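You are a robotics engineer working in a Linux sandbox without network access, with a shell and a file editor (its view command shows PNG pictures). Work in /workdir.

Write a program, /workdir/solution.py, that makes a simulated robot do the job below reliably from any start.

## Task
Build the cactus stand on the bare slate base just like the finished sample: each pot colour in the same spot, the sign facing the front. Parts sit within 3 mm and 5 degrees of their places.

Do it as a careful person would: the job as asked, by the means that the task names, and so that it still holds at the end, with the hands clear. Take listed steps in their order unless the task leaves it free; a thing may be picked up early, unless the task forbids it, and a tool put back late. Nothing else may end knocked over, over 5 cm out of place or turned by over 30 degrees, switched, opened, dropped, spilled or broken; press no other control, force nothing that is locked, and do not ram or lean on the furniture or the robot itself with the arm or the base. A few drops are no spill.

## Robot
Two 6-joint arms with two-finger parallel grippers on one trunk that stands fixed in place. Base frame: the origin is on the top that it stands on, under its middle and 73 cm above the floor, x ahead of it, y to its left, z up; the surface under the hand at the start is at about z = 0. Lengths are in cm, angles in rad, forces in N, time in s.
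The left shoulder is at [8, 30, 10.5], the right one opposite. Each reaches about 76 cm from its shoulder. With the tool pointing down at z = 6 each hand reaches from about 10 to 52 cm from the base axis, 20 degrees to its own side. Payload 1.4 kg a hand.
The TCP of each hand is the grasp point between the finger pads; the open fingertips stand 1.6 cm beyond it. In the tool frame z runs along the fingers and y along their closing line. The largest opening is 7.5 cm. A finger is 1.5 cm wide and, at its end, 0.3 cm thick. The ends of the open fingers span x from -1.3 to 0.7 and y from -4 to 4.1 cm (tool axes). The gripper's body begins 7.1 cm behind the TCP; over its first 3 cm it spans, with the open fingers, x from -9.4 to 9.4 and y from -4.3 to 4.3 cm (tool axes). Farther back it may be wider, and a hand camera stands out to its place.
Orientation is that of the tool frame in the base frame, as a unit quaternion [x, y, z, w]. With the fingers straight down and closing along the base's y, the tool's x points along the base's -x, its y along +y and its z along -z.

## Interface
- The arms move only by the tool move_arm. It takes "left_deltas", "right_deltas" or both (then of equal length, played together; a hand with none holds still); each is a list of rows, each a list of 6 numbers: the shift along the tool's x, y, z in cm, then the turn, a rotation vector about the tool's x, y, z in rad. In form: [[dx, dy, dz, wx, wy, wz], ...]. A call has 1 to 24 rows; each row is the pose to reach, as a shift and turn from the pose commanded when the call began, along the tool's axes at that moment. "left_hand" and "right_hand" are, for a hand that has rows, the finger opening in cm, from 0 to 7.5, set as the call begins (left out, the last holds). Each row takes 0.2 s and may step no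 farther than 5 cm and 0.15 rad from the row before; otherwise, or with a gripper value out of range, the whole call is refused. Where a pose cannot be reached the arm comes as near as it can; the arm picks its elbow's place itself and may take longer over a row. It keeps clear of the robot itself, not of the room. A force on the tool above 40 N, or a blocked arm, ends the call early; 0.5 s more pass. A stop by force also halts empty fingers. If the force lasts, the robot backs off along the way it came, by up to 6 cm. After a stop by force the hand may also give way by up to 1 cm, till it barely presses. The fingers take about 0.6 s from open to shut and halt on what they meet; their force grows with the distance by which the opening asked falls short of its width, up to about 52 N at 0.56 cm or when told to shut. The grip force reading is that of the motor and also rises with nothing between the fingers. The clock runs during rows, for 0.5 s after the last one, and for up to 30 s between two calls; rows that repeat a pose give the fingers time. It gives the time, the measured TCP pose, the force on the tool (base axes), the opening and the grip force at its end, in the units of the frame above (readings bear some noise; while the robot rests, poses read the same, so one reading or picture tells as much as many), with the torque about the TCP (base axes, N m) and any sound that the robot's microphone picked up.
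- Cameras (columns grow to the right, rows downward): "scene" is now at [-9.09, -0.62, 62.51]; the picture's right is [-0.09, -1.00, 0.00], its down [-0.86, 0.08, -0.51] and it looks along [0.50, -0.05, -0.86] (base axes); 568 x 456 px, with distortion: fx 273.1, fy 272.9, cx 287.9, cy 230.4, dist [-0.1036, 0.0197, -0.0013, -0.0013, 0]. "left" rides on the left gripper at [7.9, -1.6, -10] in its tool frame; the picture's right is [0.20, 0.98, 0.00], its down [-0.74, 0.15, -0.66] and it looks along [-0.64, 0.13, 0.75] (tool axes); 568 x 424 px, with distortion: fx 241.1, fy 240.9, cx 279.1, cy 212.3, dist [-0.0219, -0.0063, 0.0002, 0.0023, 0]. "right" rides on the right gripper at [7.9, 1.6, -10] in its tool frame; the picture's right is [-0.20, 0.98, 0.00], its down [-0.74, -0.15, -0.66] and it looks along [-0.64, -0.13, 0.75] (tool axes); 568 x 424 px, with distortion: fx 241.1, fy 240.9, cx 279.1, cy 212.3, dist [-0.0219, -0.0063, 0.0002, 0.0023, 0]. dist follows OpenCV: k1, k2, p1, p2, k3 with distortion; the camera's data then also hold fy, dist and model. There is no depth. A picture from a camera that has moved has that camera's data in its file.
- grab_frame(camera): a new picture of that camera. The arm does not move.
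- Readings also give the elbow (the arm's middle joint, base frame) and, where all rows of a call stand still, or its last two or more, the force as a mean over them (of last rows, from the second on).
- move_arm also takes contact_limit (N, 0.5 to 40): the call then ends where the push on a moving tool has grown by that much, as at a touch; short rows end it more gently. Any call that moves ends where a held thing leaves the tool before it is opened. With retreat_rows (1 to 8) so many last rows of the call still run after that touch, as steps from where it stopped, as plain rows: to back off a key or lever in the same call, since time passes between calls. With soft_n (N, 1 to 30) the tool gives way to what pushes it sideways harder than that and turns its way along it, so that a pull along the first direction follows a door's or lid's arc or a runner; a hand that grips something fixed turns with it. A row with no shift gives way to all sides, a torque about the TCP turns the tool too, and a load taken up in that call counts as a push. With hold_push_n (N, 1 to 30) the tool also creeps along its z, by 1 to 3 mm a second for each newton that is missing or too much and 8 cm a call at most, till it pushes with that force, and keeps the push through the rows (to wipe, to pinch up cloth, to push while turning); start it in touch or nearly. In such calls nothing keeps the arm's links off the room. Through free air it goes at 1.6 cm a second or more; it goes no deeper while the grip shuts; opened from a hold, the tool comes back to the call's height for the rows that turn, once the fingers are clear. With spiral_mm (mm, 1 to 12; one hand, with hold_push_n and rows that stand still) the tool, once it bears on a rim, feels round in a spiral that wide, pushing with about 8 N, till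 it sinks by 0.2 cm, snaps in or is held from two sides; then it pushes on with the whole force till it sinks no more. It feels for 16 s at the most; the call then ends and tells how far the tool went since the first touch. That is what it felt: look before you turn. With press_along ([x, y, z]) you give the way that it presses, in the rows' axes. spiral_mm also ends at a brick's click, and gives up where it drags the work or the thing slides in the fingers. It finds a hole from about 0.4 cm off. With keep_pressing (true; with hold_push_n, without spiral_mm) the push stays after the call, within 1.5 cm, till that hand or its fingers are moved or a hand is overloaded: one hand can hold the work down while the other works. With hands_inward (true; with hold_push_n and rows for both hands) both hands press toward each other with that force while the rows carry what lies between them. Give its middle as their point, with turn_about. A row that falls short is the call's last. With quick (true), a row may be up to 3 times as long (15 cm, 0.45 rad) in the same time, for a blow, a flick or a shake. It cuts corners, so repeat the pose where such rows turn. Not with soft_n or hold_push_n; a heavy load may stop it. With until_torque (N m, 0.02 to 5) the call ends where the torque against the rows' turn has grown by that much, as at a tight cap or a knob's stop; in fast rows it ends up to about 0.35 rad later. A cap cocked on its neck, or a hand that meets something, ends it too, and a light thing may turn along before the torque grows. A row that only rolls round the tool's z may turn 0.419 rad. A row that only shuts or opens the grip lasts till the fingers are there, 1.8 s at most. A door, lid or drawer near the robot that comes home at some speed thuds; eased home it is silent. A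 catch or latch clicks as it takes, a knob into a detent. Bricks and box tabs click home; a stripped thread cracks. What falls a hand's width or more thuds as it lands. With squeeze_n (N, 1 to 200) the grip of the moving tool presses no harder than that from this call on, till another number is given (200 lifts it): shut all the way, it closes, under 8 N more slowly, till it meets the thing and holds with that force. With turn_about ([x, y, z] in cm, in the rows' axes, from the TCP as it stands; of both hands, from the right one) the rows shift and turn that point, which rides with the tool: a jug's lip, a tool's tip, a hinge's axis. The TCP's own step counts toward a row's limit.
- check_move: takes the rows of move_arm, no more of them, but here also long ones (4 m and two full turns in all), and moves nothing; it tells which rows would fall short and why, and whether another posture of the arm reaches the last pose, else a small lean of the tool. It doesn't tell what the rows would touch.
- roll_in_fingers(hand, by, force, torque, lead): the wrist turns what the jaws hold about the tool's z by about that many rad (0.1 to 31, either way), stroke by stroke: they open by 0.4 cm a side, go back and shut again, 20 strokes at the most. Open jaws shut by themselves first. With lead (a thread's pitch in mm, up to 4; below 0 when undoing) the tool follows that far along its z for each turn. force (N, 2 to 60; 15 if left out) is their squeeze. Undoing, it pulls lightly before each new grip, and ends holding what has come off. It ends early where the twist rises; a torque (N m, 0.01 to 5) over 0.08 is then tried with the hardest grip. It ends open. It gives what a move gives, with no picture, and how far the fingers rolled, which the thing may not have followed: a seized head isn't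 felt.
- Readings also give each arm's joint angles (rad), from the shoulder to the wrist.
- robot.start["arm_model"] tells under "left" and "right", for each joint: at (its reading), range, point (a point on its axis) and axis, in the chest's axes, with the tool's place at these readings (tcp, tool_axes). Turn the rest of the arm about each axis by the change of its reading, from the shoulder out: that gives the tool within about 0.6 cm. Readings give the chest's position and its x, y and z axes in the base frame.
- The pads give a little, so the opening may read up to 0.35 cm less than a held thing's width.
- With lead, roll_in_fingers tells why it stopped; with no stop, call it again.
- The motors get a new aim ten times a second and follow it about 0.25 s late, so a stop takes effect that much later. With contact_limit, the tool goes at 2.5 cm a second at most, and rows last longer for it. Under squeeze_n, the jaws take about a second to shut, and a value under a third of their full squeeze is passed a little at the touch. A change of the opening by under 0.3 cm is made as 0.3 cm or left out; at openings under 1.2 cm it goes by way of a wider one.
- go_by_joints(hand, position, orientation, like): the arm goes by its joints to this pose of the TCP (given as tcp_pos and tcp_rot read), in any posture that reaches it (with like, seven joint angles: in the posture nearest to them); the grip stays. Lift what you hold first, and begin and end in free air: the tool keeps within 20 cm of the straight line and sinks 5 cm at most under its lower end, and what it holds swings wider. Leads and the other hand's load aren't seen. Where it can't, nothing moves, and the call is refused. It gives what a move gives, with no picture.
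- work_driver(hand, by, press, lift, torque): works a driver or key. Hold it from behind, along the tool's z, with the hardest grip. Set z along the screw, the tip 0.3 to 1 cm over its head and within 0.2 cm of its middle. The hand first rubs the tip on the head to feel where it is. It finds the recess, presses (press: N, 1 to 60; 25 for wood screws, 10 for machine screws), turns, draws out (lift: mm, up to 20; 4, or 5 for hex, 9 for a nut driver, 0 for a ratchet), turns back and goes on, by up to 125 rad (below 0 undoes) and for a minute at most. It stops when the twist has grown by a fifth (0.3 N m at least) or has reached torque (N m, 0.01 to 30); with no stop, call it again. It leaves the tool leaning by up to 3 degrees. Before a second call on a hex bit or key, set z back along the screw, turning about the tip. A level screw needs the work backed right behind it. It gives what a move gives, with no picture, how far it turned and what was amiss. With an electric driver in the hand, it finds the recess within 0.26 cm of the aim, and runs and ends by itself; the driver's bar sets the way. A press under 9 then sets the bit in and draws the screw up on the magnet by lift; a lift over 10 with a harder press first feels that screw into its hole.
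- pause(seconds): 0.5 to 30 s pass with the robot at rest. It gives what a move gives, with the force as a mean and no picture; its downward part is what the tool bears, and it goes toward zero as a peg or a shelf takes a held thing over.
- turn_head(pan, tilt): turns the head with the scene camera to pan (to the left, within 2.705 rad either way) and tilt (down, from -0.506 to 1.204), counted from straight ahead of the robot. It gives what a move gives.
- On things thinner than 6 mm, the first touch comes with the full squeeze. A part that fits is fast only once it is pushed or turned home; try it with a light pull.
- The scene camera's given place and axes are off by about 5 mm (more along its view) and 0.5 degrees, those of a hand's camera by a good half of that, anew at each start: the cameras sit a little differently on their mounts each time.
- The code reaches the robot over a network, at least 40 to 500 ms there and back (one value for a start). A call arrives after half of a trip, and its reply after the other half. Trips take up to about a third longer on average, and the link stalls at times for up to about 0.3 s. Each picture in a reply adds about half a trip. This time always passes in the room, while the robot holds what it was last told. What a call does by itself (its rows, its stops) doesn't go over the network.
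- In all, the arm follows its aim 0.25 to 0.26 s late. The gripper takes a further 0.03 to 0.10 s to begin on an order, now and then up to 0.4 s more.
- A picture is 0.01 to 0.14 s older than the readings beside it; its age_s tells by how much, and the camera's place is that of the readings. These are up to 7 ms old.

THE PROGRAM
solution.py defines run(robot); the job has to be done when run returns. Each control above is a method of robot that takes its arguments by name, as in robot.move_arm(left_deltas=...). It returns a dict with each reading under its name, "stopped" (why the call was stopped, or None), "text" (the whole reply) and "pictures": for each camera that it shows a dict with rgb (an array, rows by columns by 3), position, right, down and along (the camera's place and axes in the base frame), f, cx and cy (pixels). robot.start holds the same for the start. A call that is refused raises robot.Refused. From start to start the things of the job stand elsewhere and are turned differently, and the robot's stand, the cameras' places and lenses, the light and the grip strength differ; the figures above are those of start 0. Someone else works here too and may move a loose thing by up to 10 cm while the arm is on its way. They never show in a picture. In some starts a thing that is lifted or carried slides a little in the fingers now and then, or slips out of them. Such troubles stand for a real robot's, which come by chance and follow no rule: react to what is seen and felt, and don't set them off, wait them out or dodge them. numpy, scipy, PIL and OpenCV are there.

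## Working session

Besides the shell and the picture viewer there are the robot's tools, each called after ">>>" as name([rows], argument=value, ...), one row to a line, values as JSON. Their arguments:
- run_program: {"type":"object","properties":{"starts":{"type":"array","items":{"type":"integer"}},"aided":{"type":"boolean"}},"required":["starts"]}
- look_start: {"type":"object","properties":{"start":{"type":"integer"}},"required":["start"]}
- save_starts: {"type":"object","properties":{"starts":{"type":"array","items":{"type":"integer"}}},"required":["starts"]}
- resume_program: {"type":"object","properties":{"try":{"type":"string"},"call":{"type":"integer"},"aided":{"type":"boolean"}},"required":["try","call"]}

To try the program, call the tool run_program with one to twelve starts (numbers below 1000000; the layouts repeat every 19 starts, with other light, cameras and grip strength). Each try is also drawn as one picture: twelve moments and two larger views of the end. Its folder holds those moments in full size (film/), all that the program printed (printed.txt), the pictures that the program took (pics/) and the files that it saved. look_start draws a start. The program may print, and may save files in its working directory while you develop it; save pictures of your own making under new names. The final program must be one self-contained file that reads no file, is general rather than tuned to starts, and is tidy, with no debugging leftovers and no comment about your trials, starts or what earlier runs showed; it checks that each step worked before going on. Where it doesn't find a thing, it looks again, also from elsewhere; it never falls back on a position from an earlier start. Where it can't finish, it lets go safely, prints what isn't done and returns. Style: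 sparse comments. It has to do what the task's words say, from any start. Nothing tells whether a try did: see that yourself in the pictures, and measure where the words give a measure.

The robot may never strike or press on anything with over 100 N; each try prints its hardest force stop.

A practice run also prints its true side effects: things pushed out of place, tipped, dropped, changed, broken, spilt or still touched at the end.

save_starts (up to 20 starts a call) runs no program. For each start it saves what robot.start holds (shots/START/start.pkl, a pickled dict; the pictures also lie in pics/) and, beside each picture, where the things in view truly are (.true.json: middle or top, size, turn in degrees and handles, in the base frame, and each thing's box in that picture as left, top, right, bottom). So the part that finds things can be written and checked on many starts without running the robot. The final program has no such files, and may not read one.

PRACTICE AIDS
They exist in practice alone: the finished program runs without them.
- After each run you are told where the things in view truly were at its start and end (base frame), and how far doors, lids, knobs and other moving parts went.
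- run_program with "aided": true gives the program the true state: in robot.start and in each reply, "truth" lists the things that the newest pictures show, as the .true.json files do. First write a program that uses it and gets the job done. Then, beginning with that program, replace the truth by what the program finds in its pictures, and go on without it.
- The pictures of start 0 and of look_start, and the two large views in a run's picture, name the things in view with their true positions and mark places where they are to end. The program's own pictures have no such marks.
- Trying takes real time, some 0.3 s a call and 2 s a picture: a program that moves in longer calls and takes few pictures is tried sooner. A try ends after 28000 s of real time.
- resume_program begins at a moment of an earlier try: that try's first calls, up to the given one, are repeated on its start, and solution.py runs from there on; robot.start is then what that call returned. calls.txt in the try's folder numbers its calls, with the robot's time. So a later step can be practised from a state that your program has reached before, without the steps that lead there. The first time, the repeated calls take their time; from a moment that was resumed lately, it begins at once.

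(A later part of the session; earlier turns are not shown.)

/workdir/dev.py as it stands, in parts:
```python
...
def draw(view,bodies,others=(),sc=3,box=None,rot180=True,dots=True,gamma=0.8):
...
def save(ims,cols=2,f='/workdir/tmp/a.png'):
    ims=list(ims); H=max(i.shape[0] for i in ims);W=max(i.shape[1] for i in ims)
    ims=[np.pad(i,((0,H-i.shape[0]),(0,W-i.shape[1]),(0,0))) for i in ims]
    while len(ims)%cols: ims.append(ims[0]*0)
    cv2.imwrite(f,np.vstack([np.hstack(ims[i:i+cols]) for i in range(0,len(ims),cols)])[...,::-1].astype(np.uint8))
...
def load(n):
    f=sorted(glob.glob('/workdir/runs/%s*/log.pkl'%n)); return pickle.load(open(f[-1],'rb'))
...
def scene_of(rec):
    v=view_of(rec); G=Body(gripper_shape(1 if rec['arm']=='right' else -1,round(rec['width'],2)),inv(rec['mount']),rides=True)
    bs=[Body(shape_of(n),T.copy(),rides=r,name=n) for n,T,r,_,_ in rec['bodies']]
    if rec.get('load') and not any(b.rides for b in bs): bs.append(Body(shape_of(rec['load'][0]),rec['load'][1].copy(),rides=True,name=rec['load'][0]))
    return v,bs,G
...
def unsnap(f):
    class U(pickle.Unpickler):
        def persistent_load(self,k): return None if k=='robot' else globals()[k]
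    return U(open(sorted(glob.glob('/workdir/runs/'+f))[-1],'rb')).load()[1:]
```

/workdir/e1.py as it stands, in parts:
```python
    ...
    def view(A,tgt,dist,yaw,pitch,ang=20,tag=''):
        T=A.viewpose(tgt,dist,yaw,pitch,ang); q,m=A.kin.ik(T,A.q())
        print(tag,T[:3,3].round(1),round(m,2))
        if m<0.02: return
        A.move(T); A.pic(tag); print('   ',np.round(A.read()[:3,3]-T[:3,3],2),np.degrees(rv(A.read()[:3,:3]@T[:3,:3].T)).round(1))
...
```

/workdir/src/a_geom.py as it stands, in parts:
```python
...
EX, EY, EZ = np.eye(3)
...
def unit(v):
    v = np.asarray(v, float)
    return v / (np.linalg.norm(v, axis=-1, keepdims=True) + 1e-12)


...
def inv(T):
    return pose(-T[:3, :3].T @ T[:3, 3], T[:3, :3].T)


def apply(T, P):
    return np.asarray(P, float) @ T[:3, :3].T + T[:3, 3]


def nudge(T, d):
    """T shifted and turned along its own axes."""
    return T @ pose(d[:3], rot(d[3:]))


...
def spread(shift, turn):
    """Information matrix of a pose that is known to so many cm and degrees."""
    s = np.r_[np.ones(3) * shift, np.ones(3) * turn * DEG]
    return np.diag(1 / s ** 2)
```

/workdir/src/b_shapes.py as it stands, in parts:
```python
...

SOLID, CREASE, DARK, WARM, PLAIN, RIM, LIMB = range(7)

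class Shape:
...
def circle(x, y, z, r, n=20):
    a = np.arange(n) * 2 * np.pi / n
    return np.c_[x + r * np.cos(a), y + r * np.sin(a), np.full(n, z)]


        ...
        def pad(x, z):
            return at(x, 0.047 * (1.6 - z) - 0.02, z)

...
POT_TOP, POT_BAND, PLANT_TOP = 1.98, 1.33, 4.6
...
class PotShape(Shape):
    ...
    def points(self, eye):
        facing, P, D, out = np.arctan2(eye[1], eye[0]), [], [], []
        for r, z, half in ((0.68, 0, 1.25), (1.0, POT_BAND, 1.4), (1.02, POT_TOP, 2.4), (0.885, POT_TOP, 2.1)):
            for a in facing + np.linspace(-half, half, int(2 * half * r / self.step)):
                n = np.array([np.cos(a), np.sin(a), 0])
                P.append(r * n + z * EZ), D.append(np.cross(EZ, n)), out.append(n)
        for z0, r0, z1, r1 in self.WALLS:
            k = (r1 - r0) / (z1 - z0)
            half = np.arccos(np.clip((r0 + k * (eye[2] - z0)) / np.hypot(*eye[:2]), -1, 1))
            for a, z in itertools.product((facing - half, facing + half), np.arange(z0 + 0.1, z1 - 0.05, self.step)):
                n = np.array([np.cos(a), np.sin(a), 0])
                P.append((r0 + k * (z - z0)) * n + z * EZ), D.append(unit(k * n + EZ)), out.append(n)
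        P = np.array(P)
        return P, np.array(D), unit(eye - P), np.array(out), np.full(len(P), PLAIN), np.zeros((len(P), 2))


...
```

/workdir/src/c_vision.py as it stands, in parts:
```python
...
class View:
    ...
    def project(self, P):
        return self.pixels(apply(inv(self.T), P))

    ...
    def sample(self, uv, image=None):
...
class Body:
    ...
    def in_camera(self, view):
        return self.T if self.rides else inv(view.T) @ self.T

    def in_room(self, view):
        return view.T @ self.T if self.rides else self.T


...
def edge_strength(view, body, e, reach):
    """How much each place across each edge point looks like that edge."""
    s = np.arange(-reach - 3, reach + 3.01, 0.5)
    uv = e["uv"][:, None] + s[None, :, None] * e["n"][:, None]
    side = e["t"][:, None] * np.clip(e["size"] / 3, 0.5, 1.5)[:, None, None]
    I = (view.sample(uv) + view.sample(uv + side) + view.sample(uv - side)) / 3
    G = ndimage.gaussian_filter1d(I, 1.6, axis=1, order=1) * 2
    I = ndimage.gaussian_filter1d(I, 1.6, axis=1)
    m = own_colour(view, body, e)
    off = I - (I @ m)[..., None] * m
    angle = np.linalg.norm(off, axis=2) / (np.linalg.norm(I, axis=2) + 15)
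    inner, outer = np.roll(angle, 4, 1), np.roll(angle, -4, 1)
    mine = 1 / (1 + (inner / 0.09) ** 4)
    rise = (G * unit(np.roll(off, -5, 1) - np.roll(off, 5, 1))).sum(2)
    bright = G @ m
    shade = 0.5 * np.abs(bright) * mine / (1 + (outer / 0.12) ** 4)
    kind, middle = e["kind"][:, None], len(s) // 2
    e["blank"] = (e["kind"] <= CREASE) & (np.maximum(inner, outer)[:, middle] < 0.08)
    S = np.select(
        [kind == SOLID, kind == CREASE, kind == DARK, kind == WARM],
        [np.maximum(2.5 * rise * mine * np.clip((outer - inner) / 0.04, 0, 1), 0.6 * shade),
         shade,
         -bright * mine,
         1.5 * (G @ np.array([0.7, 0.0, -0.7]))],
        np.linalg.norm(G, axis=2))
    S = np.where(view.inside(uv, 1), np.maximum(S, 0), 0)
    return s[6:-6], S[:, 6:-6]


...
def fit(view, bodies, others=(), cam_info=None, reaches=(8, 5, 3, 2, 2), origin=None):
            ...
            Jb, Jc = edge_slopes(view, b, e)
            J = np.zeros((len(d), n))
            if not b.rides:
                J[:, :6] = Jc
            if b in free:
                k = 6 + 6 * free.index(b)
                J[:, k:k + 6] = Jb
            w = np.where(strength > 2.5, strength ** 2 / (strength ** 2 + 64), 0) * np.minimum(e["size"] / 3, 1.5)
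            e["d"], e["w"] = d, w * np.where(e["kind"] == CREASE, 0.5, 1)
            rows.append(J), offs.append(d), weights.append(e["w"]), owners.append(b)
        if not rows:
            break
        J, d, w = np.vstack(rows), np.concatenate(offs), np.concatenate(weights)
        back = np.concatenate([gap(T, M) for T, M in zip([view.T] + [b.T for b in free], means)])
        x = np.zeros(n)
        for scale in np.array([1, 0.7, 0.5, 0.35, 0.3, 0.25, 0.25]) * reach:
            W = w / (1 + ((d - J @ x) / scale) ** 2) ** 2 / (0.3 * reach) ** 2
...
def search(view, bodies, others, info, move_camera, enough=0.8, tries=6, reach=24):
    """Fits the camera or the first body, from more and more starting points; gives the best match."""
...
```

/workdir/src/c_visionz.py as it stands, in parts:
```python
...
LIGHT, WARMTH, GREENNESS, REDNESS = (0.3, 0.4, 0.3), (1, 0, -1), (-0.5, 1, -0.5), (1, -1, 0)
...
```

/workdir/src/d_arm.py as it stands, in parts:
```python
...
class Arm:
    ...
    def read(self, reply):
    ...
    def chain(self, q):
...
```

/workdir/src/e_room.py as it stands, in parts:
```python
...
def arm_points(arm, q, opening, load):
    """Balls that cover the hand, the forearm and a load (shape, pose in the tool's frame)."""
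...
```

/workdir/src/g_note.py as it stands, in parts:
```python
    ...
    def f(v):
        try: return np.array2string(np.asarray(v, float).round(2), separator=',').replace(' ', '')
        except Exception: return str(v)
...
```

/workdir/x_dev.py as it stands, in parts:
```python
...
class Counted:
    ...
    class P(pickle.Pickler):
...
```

```bash
cd /workdir && cat > p4.py <<'E'
from dev import *
B,OK=pickle.load(open('tmp/probe2.pkl','rb'))
job,_=unsnap('025_start19/snap_201*'); A=job.right; A.errors=np.zeros(24)
def seg(P,a,b):
    t=np.clip((P-a)@(b-a)/((b-a)@(b-a)),0,1); return np.linalg.norm(P-a-t[:,None]*(b-a),axis=1)
def feats(q):
    T,ax,J=A.chain(q); b=arm_points(A,q,7.5,None); h=np.r_[b[:-10],b[-3:]]; P,r=h[:,:3],h[:,3]
    foot=J[0]*[1,1,0]
    return [(seg(P,J[1],J[2])-r).min(),(seg(P,foot,foot+10*EZ)-r).min(),(np.hypot(P[:,0]+.145*P[:,2],P[:,1])-r).min(),
            (np.linalg.norm(np.maximum(np.abs(P-foot)-[3,9,0],0),axis=1)-r).min(),(P[:,2]-r).min(), (seg(b[-10:,:3],np.zeros(3),np.array([-7,0,48]))).min()]
F=np.array([feats(q) for q in B]); FO=np.array([feats(q) for q in OK])
th=np.array([4.8,6.0,6.0,3.0,0,0])
un=np.flatnonzero((F-th).min(1)>0); print(len(un),'ok blocked',((FO-th).min(1)<0).mean(),[((FO-th)[:,j]<0).mean().round(2) for j in range(5)])
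for i in un[:60]:
    T,_,J=A.chain(B[i]); print(B[i].round(2),F[i].round(1),T[:3,3].round(1),(T@A.mount)[:3,3].round(1),J[3].round(1),J[4].round(1))
E
python p4.py
```

```text
49 ok blocked 0.45816153286441913 [np.float64(0.15), np.float64(0.08), np.float64(0.24), np.float64(0.01), np.float64(0.07)]
[-0.35 -0.46  2.46  0.74  1.53 -0.09] [ 4.9  7.  34.  11.2  3.9 26.8] [ 25.4 -36.7   5.5] [ 14.7 -32.4  11.7] [ 20.2 -35.1  29.4] [ 26.3 -37.3  24.1]
[ 1.46 -0.42  2.38  1.36  2.05  1.93] [ 6.3  8.3  8.6  5.3  5.2 15.9] [ 11.5 -16.9   6.9] [  1.2 -10.6  11.8] [  7.7 -13.9  30.8] [  8.  -11.3  22.9]
[ 1.07 -0.66  2.74  0.25  1.26 -0.28] [ 8.1  9.2 11.6  4.9  3.8 22.6] [14.3 -6.7  5.3] [ 11.6 -19.5   5.9] [ 10.9 -21.   24.6] [ 14.7 -13.9  22.4]
[ 0.55 -0.52  2.59  1.01  1.75  1.21] [ 5.3  6.9 16.7  5.3  0.8 30.8] [ 16.9 -22.2   2.4] [ 10.  -14.9  10.8] [ 17.3 -23.1  27. ] [ 21.1 -20.8  19.9]
[-0.18 -0.73  2.6   0.61  1.19 -0.45] [ 4.9  6.9 33.3  9.5  6.  27.6] [ 27.4 -29.4   7.6] [ 15.  -32.9   9.5] [ 15.4 -31.7  28.6] [ 23.  -33.1  25.2]
[-0.57 -0.65  2.74  0.46  1.2  -0.49] [ 5.9  6.6 35.8  4.7  1.1 22.5] [ 25.2 -37.4   2.7] [ 12.5 -36.4   5.5] [ 14.6 -35.5  24.5] [ 20.8 -39.5  20.6]
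[ 1.   -0.47  2.71  0.25  1.42 -0.2 ] [ 8.1  8.8 14.5  4.1  0.2 23.4] [17.4 -8.8  1.8] [ 12.1 -20.3   4.9] [ 13.  -19.   23.5] [ 17.  -12.6  20. ]
[ 0.89 -0.43  2.61  0.99  1.64 -1.18] [ 5.6  6.9 20.1  4.1  0.2 25.4] [ 17.7 -23.9   1.8] [ 19.8 -31.   12.5] [ 15.1 -18.7  25.4] [ 17.5 -15.8  17.9]
[ 1.31 -0.39  2.66  0.22  1.41 -0.21] [ 9.6 10.6  6.7  4.6  0.6 16.8] [10.8 -4.6  2.2] [  9.4 -17.2   5.1] [  9.7 -15.9  23.8] [11.7 -8.5 20.4]
[ 1.58 -0.38  2.39  1.17  1.65 -1.15] [ 7.2  9.1  9.1  5.1  4.8 13. ] [ 11.1 -15.7   6.4] [ 17.  -20.   17.2] [  5.8 -13.1  30. ] [ 5.7 -9.4 22.5]
[ 0.72 -0.33  2.52  1.07  1.69 -0.76] [ 5.   6.8 21.5  4.6  1.4 28.8] [ 17.4 -26.5   3.1] [ 15.4 -32.6  14.4] [ 18.7 -18.8  26.1] [ 20.9 -16.8  18.2]
[ 1.41 -0.27  2.46  0.95  1.56 -0.86] [ 8.6 10.5 10.6  3.1  1.  14.6] [ 11.7 -15.1   2.6] [ 15.8 -22.3  12.7] [  9.  -11.9  26.7] [ 9.6 -7.9 19.3]
[-0.67 -0.5   2.48  1.27  1.08 -1.8 ] [ 5.   7.  33.   7.   3.7 23.4] [ 18.4 -34.6   5.4] [ 11.5 -44.5  10.4] [ 17.1 -38.8  29.4] [ 19.5 -40.8  21.6]
[ 0.85 -0.79  2.51  0.68  1.23 -0.35] [ 4.9  6.9 16.4 11.2  9.5 27.2] [ 16.8 -11.3  11. ] [ 12.4 -23.5  12.4] [ 11.5 -23.7  31.3] [ 16.7 -17.7  28.4]
[-0.12 -0.44  2.53  1.05  1.57 -0.86] [ 5.1  7.  32.3  5.8  1.8 28.9] [ 17.7 -34.7   3.4] [ 10.7 -39.   13.5] [ 20.8 -31.8  27.4] [ 24.8 -32.2  20. ]
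[ 0.24 -0.67  2.44  0.78  1.5  -0.11] [ 4.8  6.8 29.5 13.   8.2 31.6] [ 25.7 -24.4   9.8] [ 13.7 -27.5  13.8] [ 16.5 -27.4  32.2] [ 23.7 -25.7  28.3]
[ 0.77 -0.79  2.81  0.27  1.61  0.04] [ 6.8  7.5 20.9  4.4  3.2 27.9] [ 23.1 -14.4   4.7] [ 12.3 -21.6   5.4] [ 11.8 -24.5  23.9] [ 17.6 -18.8  22. ]
[ 1.06 -0.43  2.63  0.42  1.71  0.23] [ 6.7  8.1 15.1  5.4  0.4 22.3] [ 18.2 -10.8   2. ] [  8.6 -18.3   6.6] [ 13.  -17.4  25. ] [ 16.5 -11.2  20.5]
[-0.09 -0.71  2.56  0.66  1.21 -0.45] [ 4.9  6.9 32.8 10.4  6.7 28.9] [ 27.1 -27.8   8.3] [ 15.1 -32.3  10.6] [ 15.9 -30.9  29.6] [ 23.4 -31.6  26. ]
[-0.68 -0.58  2.5   1.14  1.9   1.36] [ 4.8  6.9 33.7  4.6  3.5 22.3] [ 15.7 -39.4   5.1] [ 22.  -30.4  12.1] [ 15.9 -37.9  29.7] [ 19.4 -40.7  22.6]
[ 1.76 -0.6   2.57  1.14  2.25  1.52] [ 5.   6.7 11.3  4.8  3.7 15.3] [ 10.5 -16.4   5.3] [ -2.1 -17.7   8.1] [  3.7 -18.2  28.4] [  2.9 -14.1  21.1]
[-0.85 -0.56  2.73  0.34  1.21 -0.45] [ 7.6  8.2 38.3  4.   0.9 21.1] [ 23.6 -44.1   2.5] [ 11.9 -39.    4.9] [ 13.6 -38.7  23.9] [ 18.5 -44.4  20.2]
[ 0.84 -0.66  2.75  0.32  1.76  0.2 ] [ 6.5  7.5 20.3  4.5  2.3 26.6] [ 22.9 -14.4   3.8] [ 11.3 -20.    5.7] [ 12.7 -22.5  24.4] [ 17.9 -16.6  21.6]
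[ 1.69 -0.35  2.35  1.18  1.61 -0.92] [ 7.4  9.5  7.1  5.7  5.2 11.1] [  8.4 -15.2   6.9] [ 14.1 -20.4  17.4] [  3.9 -12.4  30.7] [ 3.5 -8.7 23.2]
[ 1.39 -0.48  2.4   1.28  1.97  1.72] [ 6.3  8.3  9.5  5.1  5.  17.3] [ 10.8 -16.5   6.7] [  0.5 -11.6  12.9] [  8.6 -15.4  31.1] [  9.2 -11.9  23.5]
[ 1.09 -0.44  2.7   0.21  1.54 -0.04] [ 9.   9.9 13.8  4.   0.4 21.7] [17.4 -7.7  2. ] [ 10.7 -18.4   4.9] [ 12.3 -18.   23.5] [ 15.9 -11.2  20.2]
[-0.9  -0.53  2.66  0.49  1.35 -0.37] [ 5.5  6.9 37.5  5.5  0.8 21.5] [ 20.6 -45.1   2.5] [ 10.5 -38.2   6.8] [ 13.9 -39.9  25.3] [ 18.2 -45.5  20.8]
[ 1.26 -0.45  2.51  0.75  1.4  -0.45] [ 4.8  6.7  9.6  9.2  2.4 18.4] [ 11.  -11.5   4.1] [ 11.3 -22.7  10.6] [ 10.5 -15.8  28.2] [12.4 -9.9 22.5]
[ 1.33 -0.38  2.52  1.07  2.08  1.72] [ 7.4  9.2  9.1  3.8  1.1 17.3] [ 13.8 -16.4   2.8] [  3.2 -10.7   7.7] [  9.9 -14.3  26.8] [ 10.7 -11.   19.1]
[ 0.73 -0.75  2.78  0.48  2.07  0.58] [ 6.2  6.4 20.7  3.7  1.7 28.3] [ 24.2 -21.4   3.3] [ 11.3 -19.7   4.9] [ 12.4 -24.2  24.2] [ 18.  -19.2  20.5]
[ 0.63 -0.72  2.8   0.33  1.5  -0.08] [ 5.9  6.4 22.3  4.5  1.5 29.6] [ 23.1 -16.4   3.1] [ 12.7 -23.8   5.1] [ 13.2 -24.7  23.8] [ 19.5 -20.1  21. ]
[ 1.   -0.54  2.64  0.8   1.03 -1.13] [ 8.7  9.8 14.   5.1  0.8 23.6] [ 10.5 -13.4   2.5] [ 16.5 -24.2   6.5] [ 12.8 -19.4  25.9] [ 15.8 -14.6  19.7]
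[ 1.19 -0.43  2.41  1.22  1.19 -1.73] [ 7.   9.1 11.7  4.4  4.  20.3] [  9.5 -15.2   5.7] [ 20.1 -19.4  12.1] [ 11.9 -15.4  30.2] [ 13.2 -12.1  22.5]
[-0.   -0.55  2.51  0.72  1.33 -0.44] [ 5.   6.9 32.5 10.7  4.3 29.9] [ 26.2 -28.    5.9] [ 15.  -32.3  10.8] [ 19.1 -30.   29.2] [ 25.9 -30.1  24.3]
[-0.72 -0.74  2.57  0.58  1.33 -0.26] [ 4.9  7.  36.1  9.5  7.3 19.6] [ 24.5 -42.4   8.9] [ 13.1 -36.4  10.7] [ 13.  -36.2  29.4] [ 19.  -41.4  26.6]
[ 0.86 -0.41  2.6   1.19  2.26  1.94] [ 5.   6.3 17.6  5.4  1.2 25.9] [ 18.7 -26.6   2.8] [ 13.1 -15.1   5.1] [ 15.7 -18.8  25.3] [ 17.  -17.2  17.2]
[-0.79 -0.62  2.71  0.4   1.27 -0.37] [ 6.4  7.4 37.5  5.   1.9 20.5] [ 23.9 -43.2   3.5] [ 12.3 -37.8   6. ] [ 13.7 -37.7  24.9] [ 19.  -43.1  21.4]
[ 1.04 -0.79  2.76  0.53  0.94 -0.67] [ 6.4  7.  11.2  4.7  3.5 23.6] [  9. -10.   5.] [ 12.  -22.6   5.4] [ 10.1 -23.   25. ] [ 14.  -16.4  21.5]
[ 0.91 -0.4   2.62  0.39  1.66  0.14] [ 7.1  8.5 17.9  5.4  0.2 25.5] [ 20.8 -12.1   1.8] [ 10.9 -19.2   6.4] [ 15.  -18.3  24.7] [ 19.4 -12.6  20.3]
[ 1.44 -0.34  2.47  0.98  1.54 -0.82] [ 8.   9.8 10.5  3.1  1.6 14.5] [ 10.6 -15.5   3.2] [ 14.8 -22.9  13. ] [  8.2 -12.9  27.4] [ 8.7 -8.7 20.2]
[ 1.44  0.96  0.87  1.45  1.64 -0.43] [14.7 33.7 13.3 27.6  0.4 13.6] [14.5 10.9  2. ] [14.9  4.3 13.3] [12.6 18.5 25.1] [12.9 21.3 17.2]
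[ 1.3  -0.46  2.42  1.19  1.26 -1.61] [ 6.9  8.9 10.9  4.5  4.1 18.5] [  9.3 -15.3   5.8] [ 19.3 -19.3  13. ] [ 10.1 -15.4  30.4] [ 11.2 -11.7  22.9]
[ 0.82 -0.72  2.58  0.71  1.12 -0.6 ] [ 4.9  6.8 15.8  9.5  5.9 27.4] [ 15.5 -12.4   7.5] [ 13.8 -25.    9.9] [ 12.7 -22.8  29.2] [ 17.7 -17.4  25.1]
[-0.15 -0.78  2.55  0.6   1.46 -0.11] [ 4.9  6.9 32.6 11.4  8.4 28.1] [ 28.2 -32.1   9.9] [ 15.3 -30.5  11.6] [ 14.6 -31.3  30.2] [ 22.5 -32.5  27.6]
[ 0.52 -0.63  2.73  0.81  0.75 -1.27] [ 7.9  8.5 17.5  4.8  1.5 30.7] [ 13.6 -14.8   2.9] [ 16.3 -27.6   3.7] [ 15.2 -24.7  24.5] [ 20.  -21.9  18.2]
[ 0.87 -0.65  2.72  0.33  1.77  0.21] [ 6.7  7.9 20.1  5.1  2.8 26.3] [ 22.9 -13.8   4.3] [ 11.3 -19.5   6.2] [ 12.7 -22.   24.9] [ 17.9 -16.   22.1]
[ 0.75 -0.55  2.75  0.29  1.67  0.12] [ 6.9  7.4 21.2  4.   0.2 28. ] [ 23.3 -15.2   1.8] [ 12.  -21.1   4.9] [ 14.4 -22.1  23.5] [ 20.  -16.9  20. ]
[-0.34 -0.77  2.73  0.85  0.81 -1.1 ] [ 6.3  6.7 29.5  4.7  2.7 25. ] [ 22.  -26.6   4.2] [ 12.8 -35.7   5.3] [ 14.  -32.8  25.8] [ 19.8 -34.9  20.1]
[ 0.8  -0.74  2.77  0.38  1.92  0.36] [ 6.1  6.9 21.   4.5  2.8 27.4] [ 24.1 -17.5   4.3] [ 11.3 -19.9   5.7] [ 12.2 -23.6  24.6] [ 17.7 -18.   21.7]
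```

```bash
cd /workdir && cat > t1.py <<'E'
from dev import *
ims=[]
for run,tags,n in (('025_start30',('inspect',),6),('025_start25',('part pot',),6),('025_start21',('part pot',),6)):
    L=load(run); idx=[i for i,r in enumerate(L) if r['tag'].startswith(tags) and r['kw']['score']>.53]
    for i in (idx[:n] if tags[0]=='inspect' else idx[1::3][:n]):
        v,bs,G=scene_of(L[i]); b=bs[0]
        c=v.project(apply(b.T,[0,0,1.3])); s=v.f[0]/np.linalg.norm(b.in_camera(v)[:3,3])*1.9
        sc=270/(2*s); im=draw(v,[b],[G],sc=sc,rot180=False); x,y=((c+.5)*sc).astype(int)
        im=np.pad(im,((200,200),(200,200),(0,0)))[y+65:y+335,x+65:x+335][::-1,::-1].copy(); cv2.putText(im,'%d %.2f'%(i,L[i]['kw']['score']),(3,15),0,.5,(255,255,0),1); ims.append(im)
save(ims,6)
E
python t1.py
```

```text
(no output)
```

View /workdir/tmp/a.png

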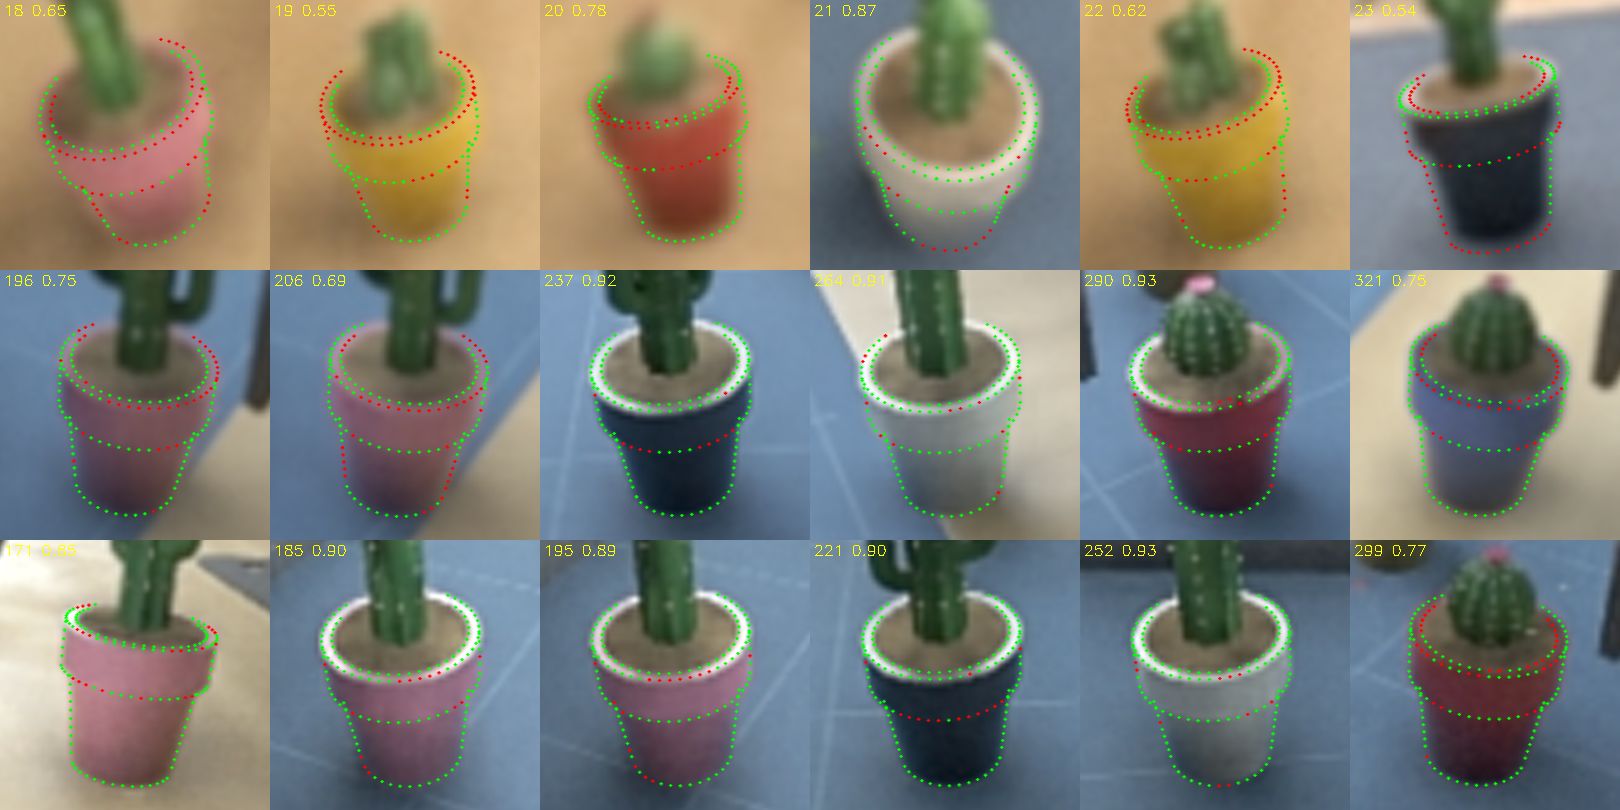

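```bash
cd /workdir && cat > t1.py <<'E'
from dev import *
ims=[]
for run in ('025_start30','025_start25','025_start21','025_start19'):
    L=load(run); idx=[i for i,r in enumerate(L) if r['tag'].startswith('inspect') and r['kw']['score']<.68]
    print(run,[round(r['kw']['score'],2) for r in L if r['tag'].startswith('inspect')])
    for i in idx:
        if run=='025_start30' and L[i]['kw']['score']>.53: continue
        v,bs,G=scene_of(L[i]); b=bs[0]
        c=v.project(apply(b.T,[0,0,1.3])); s=v.f[0]/np.linalg.norm(b.in_camera(v)[:3,3])*3.5
        sc=200/(2*s); im=draw(v,[b],[G],sc=sc,rot180=False); x,y=((c+.5)*sc).astype(int)
        im=np.pad(im,((200,200),(200,200),(0,0)))[y+100:y+300,x+100:x+300][::-1,::-1].copy(); cv2.putText(im,'%s %d %.2f'%(run[-2:],i,L[i]['kw']['score']),(3,15),0,.5,(255,255,0),1); ims.append(im)
save(ims[:24],8)
E
python t1.py
```

```text
025_start30 [0.65, 0.55, 0.78, 0.87, 0.62, 0.54, 0.66, 0.55, 0.42, 0.36, 0.41, 0.28, 0.34, 0.45, 0.39, 0.33, 0.21, 0.36, 0.26, 0.49, 0.44]
025_start25 [0.85, 0.82, 0.82, 0.89, 0.9, 0.82]
025_start21 [0.7, 0.74, 0.87, 0.42, 0.84, 0.75, 0.74, 0.53, 0.9]
025_start19 [0.79, 0.77, 0.78, 0.75, 0.96, 0.86, 0.35]
```

View /workdir/tmp/a.png

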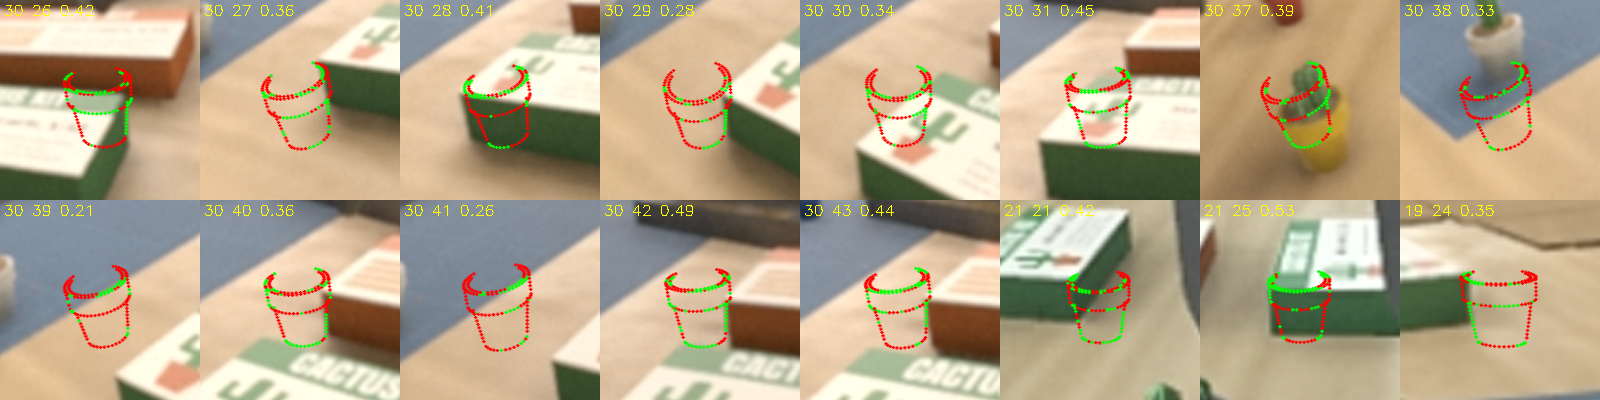

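```bash
cd /workdir && python - <<'E'
import re
def sub(f,a,b,n=1):
    s=open(f).read(); assert s.count(a)>=1,(f,a); open(f,'w').write(s.replace(a,b) if n==0 else s.replace(a,b,n))
sub('src/b_shapes.py',"SOLID, CREASE, DARK, WARM, PLAIN, RIM, LIMB = range(7)","SOLID, CREASE, DARK, WARM, PLAIN, RIM, LIMB, FAINT = range(8)")
sub('src/b_shapes.py',"""        facing, P, D, out = np.arctan2(eye[1], eye[0]), [], [], []
        for r, z, half in ((0.68, 0, 1.25), (1.0, POT_BAND, 1.4), (1.02, POT_TOP, 2.4), (0.885, POT_TOP, 2.1)):
            for a in facing + np.linspace(-half, half, int(2 * half * r / self.step)):
                n = np.array([np.cos(a), np.sin(a), 0])
                P.append(r * n + z * EZ), D.append(np.cross(EZ, n)), out.append(n)
""","""        facing, rows = np.arctan2(eye[1], eye[0]), []
        for r, z, half, faint in ((0.68, 0, 1.25, 0), (1.0, POT_BAND, 1.4, 1.1), (1.02, POT_TOP, 2.4, 1.5),
                                  (0.885, POT_TOP, 2.1, 3)):
            for a in np.linspace(-half, half, int(2 * half * r / self.step)):
                n = np.array([np.cos(facing + a), np.sin(facing + a), 0])
                rows.append((r * n + z * EZ, np.cross(EZ, n), n, FAINT if abs(a) < faint else PLAIN))
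""")
sub('src/b_shapes.py',"""                P.append((r0 + k * (z - z0)) * n + z * EZ), D.append(unit(k * n + EZ)), out.append(n)
        P = np.array(P)
        return P, np.array(D), unit(eye - P), np.array(out), np.full(len(P), PLAIN), np.zeros((len(P), 2))
""","""                rows.append(((r0 + k * (z - z0)) * n + z * EZ, unit(k * n + EZ), n, PLAIN))
        P, along, out, kind = map(np.array, zip(*rows))
        return P, along, unit(eye - P), out, kind, np.zeros((len(P), 2))
""")
sub('src/c_vision.py',"""    e["blank"] = (e["kind"] <= CREASE) & (np.maximum(inner, outer)[:, middle] < 0.08)""","""    e["blank"] = (e["kind"] <= CREASE) & (np.maximum(inner, outer)[:, middle] < 0.08) | (e["kind"] == FAINT)""")
sub('src/c_vision.py',"""w * np.where(e["kind"] == CREASE, 0.5, 1)""","""w * np.where(np.isin(e["kind"], (CREASE, FAINT)), 0.5, 1)""")
open('src/c_visionz.py','a').write('''

def planted(view, pot):
    """How much greener a pot's middle is than its soil and its wall."""
    def greenness(P):
        return np.median(np.log(view.sample(view.project(apply(pot.in_room(view), P))) + 12) @ GREENNESS)

    eye = inv(pot.in_camera(view))[:3, 3]
    near = np.arctan2(eye[1], eye[0]) + np.linspace(-1.2, 1.2, 7)
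    soil = np.c_[0.72 * np.cos(near), 0.72 * np.sin(near), np.full(7, POT_TOP - 0.1)]
    return greenness(circle(0, 0, 2.3, 0.15, 6)) - greenness(soil)
''')
E
cat > t1.py <<'E'
from dev import *
for run in ('025_start30','025_start25','025_start21','025_start19'):
    L=load(run); out=[]
    for i,r in enumerate(L):
        if not r['tag'].startswith('inspect'): continue
        v,bs,G=scene_of(r); b=bs[0]; b.T=nudge(b.T,-np.r_[r['kw']['d'],0,0,0]); T0=b.T
        s=search(v,[b],[G],spread([0.6,0.6,0.25],[0.1,0.1,0.01]),False,0.85,4,20)
        out.append('%d %.2f>%.2f g%.2f z%.2f'%(i,r['kw']['score'],s,planted(v,b),b.T[2,3]))
    print(run,' | '.join(out))
E
python t1.py
```

```text
025_start30 18 0.65>0.76 g0.53 z-0.06 | 19 0.55>0.64 g0.11 z-0.06 | 20 0.78>0.89 g0.43 z-0.12 | 21 0.87>0.81 g0.39 z0.16 | 22 0.62>0.78 g0.10 z-0.10 | 23 0.54>0.85 g0.39 z-0.43 | 24 0.66>0.81 g0.42 z-0.42 | 25 0.55>0.79 g0.38 z-0.28 | 26 0.42>0.53 g-0.08 z0.31 | 27 0.36>0.42 g0.00 z0.05 | 28 0.41>0.52 g-0.00 z-0.00 | 29 0.28>0.38 g-0.00 z-0.13 | 30 0.34>0.43 g-0.00 z-0.03 | 31 0.45>0.54 g-0.08 z-0.09 | 37 0.39>0.42 g-0.00 z-0.13 | 38 0.33>0.42 g0.02 z0.08 | 39 0.21>0.27 g0.00 z-0.14 | 40 0.36>0.49 g-0.00 z-0.12 | 41 0.26>0.27 g0.01 z-0.26 | 42 0.49>0.57 g0.00 z-0.01 | 43 0.44>0.55 g-0.00 z-0.42
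025_start25 18 0.85>0.94 g0.51 z-0.25 | 19 0.82>0.89 g0.55 z-0.13 | 20 0.82>0.91 g0.31 z-0.06 | 21 0.89>0.93 g0.47 z-0.14 | 22 0.90>0.94 g0.42 z-0.08 | 23 0.82>0.90 g0.40 z-0.09
025_start21 18 0.70>0.78 g0.50 z-0.07 | 19 0.74>0.87 g0.45 z-0.03 | 20 0.87>0.93 g0.38 z-0.06 | 21 0.42>0.54 g0.15 z0.08 | 22 0.84>0.89 g0.18 z0.11 | 23 0.75>0.88 g0.39 z-0.07 | 24 0.74>0.82 g0.39 z0.18 | 25 0.53>0.59 g-0.16 z0.28 | 544 0.90>0.96 g0.18 z0.12
025_start19 18 0.79>0.88 g0.47 z-0.09 | 19 0.77>0.87 g0.39 z-0.31 | 20 0.78>0.88 g0.23 z-0.04 | 21 0.75>0.83 g0.55 z0.03 | 22 0.96>0.98 g0.40 z-0.10 | 23 0.86>0.91 g0.40 z0.07 | 24 0.35>0.46 g-0.00 z-0.07
```

```bash
cd /workdir && cat p1.py x_truth.py; ls shots/3 shots/3/pics; python -c "
import json;d=json.load(open(sorted(__import__('glob').glob('shots/3/**/*scene*.true.json',recursive=True))[0]));print(str(d)[:900])"
```

```text
exec(open('/workdir/dev.py').read())
import json
exec(open('/workdir/x_truth.py').read())
class R:
    def __init__(s,k):
        s.start=pickle.load(open(f'/workdir/shots/{k}/start.pkl','rb')); s.start['truth']=json.load(open(f'/workdir/shots/{k}/pics/000_scene.true.json'))['things']
    def grab_frame(s,camera): return s.start
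if __name__=='__main__':
  for k in map(int,sys.argv[1:]):
    B=Job(R(k)); truth_survey(B); T=B.things; t=time.time(); out=[]
    for t_ in B.robot.start['truth']:
        if not any(w in t_['name'] for w in ('slate','panel','shelf','sign','potted','sample')):
            x,y,z=t_['size']; T[t_['name']]=Body(block_shape((-x/2,x/2),(-y/2,y/2),(0,z)),flat_pose(*t_['centre'][:2],t_['yaw']*DEG))
    loose = lambda sh: [b for b in T.values() if b.shape is sh and b not in B.built.values()]
    for place in [("panel", 1), ("panel", -1)] + [("board", k) for k in range(3)] + [("pot", k, s) for k in (2, 1, 0) for s in (1, -1)] + [("sign",)]:
        parts = {'panel': lambda: [max(loose(PANEL), key=lambda b: b.T[1, 3])], 'board': lambda: loose(BOARD), 'pot': lambda: loose(POT)[:1], 'sign': lambda: loose(SIGN)}[place[0]]()
        if not parts: continue
        ps=[(B.plans(p,place)[:1],p) for p in parts]; ok=[(a[0],p) for a,p in ps if a]
        if ok:
            (c,arm,g,at,turn),p=max(ok,key=lambda a:a[0][0]); out.append('%s%s %.1f/%d'%(place[0][:2],arm.name[0],c,round(np.arccos(-g[2,2])/DEG))+'!'*(len(ps)-len(ok)))
        else: p=parts[0]; out.append(place[0][:2]+' NONE '+str(p.T[:2,3].round()))
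        p.T=B.seat(place); B.built[place]=p
    print(k,round(time.time()-t),'|'.join(out),flush=True)


def truth_survey(self):
    g = self.robot.grab_frame(camera="scene")
    note('scene', None, View(g['pictures']['scene']))
    tr = g['truth']; tr = tr['things'] if isinstance(tr, dict) else tr
    LOG[-1]['truth'] = tr
    ps = []; g2 = [t for t in self.robot.start['truth'] if t['name'] not in [u['name'] for u in tr]]; tr = tr + g2
    for t in tr:
        x, y, z = t['centre']; n = t['name']; T = flat_pose(x, y, (t['yaw'] + 90) * DEG)
        add = lambda name, shape, T: self.things.__setitem__(name, Body(shape, T, name=name))
        if 'bare slate' in n: add('base', BASE, T)
        elif 'side panel' in n: ps.append(T); add('panel %d' % len(ps), PANEL, shifted(T, 1.35 * EZ))
        elif 'shelf board' in n: add('board %d' % sum('board' in k for k in self.things), BOARD, T)
        elif 'shop sign' in n: add('sign', SIGN, shifted(T, .3 * EZ)); add('holder', block_shape((-1.2, 1.2), (-7.8, 7.8), (0, 0.85)), T)
        elif 'potted' in n: add(n.split('-')[0], POT, T)
        elif 'sample' in n.lower() and t['size'][2] > 10: add('sample', SAMPLE, T)
        else: pass
    add('rack', block_shape((-4.6, 4.6), (-4.6, 4.6), (0, 1.35)), pose((ps[0][:3, 3] + ps[1][:3, 3]) / 2))
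shots/3:
pics
start.pkl

shots/3/pics:
000_left.json
000_left.png
000_left.true.json
000_right.json
000_right.png
000_right.true.json
000_scene.json
000_scene.png
000_scene.true.json
{'time_s': 0.0, 'things': [{'name': 'bare slate base', 'centre': [29.0, -9.6, 0.8], 'size': [15.0, 12.6, 1.6], 'yaw': -100.0, 'tilt': 0, 'foot_top_z': [0.0, 1.6], 'box': [289, 225, 345, 272]}, {'name': 'stepped side panel', 'centre': [44.8, 9.5, 7.2], 'size': [0.4, 11.0, 13.8], 'yaw': -90.0, 'tilt': 0, 'foot_top_z': [0.4, 14.1], 'box': [249, 163, 255, 219]}, {'name': 'stepped side panel', 'centre': [44.8, 4.5, 7.2], 'size': [0.4, 11.0, 13.8], 'yaw': -90.0, 'tilt': 0, 'foot_top_z': [0.4, 14.1], 'box': [266, 163, 270, 219]}, {'name': 'plant shelf board', 'centre': [8.9, 9.6, 0.4], 'size': [13.6, 3.0, 0.8], 'yaw': -85.0, 'tilt': 0, 'foot_top_z': [0.0, 0.8], 'box': [218, 310, 275, 331]}, {'name': 'plant shelf board', 'centre': [14.0, -14.9, 0.4], 'size': [13.6, 3.0, 0.8], 'yaw': 121.0, 'tilt': 0, 'foot_top_z': [0.0, 0.8], 'box': [318, 280, 367, 318]}, {'name': 'plant shelf board', 'centre': 
```

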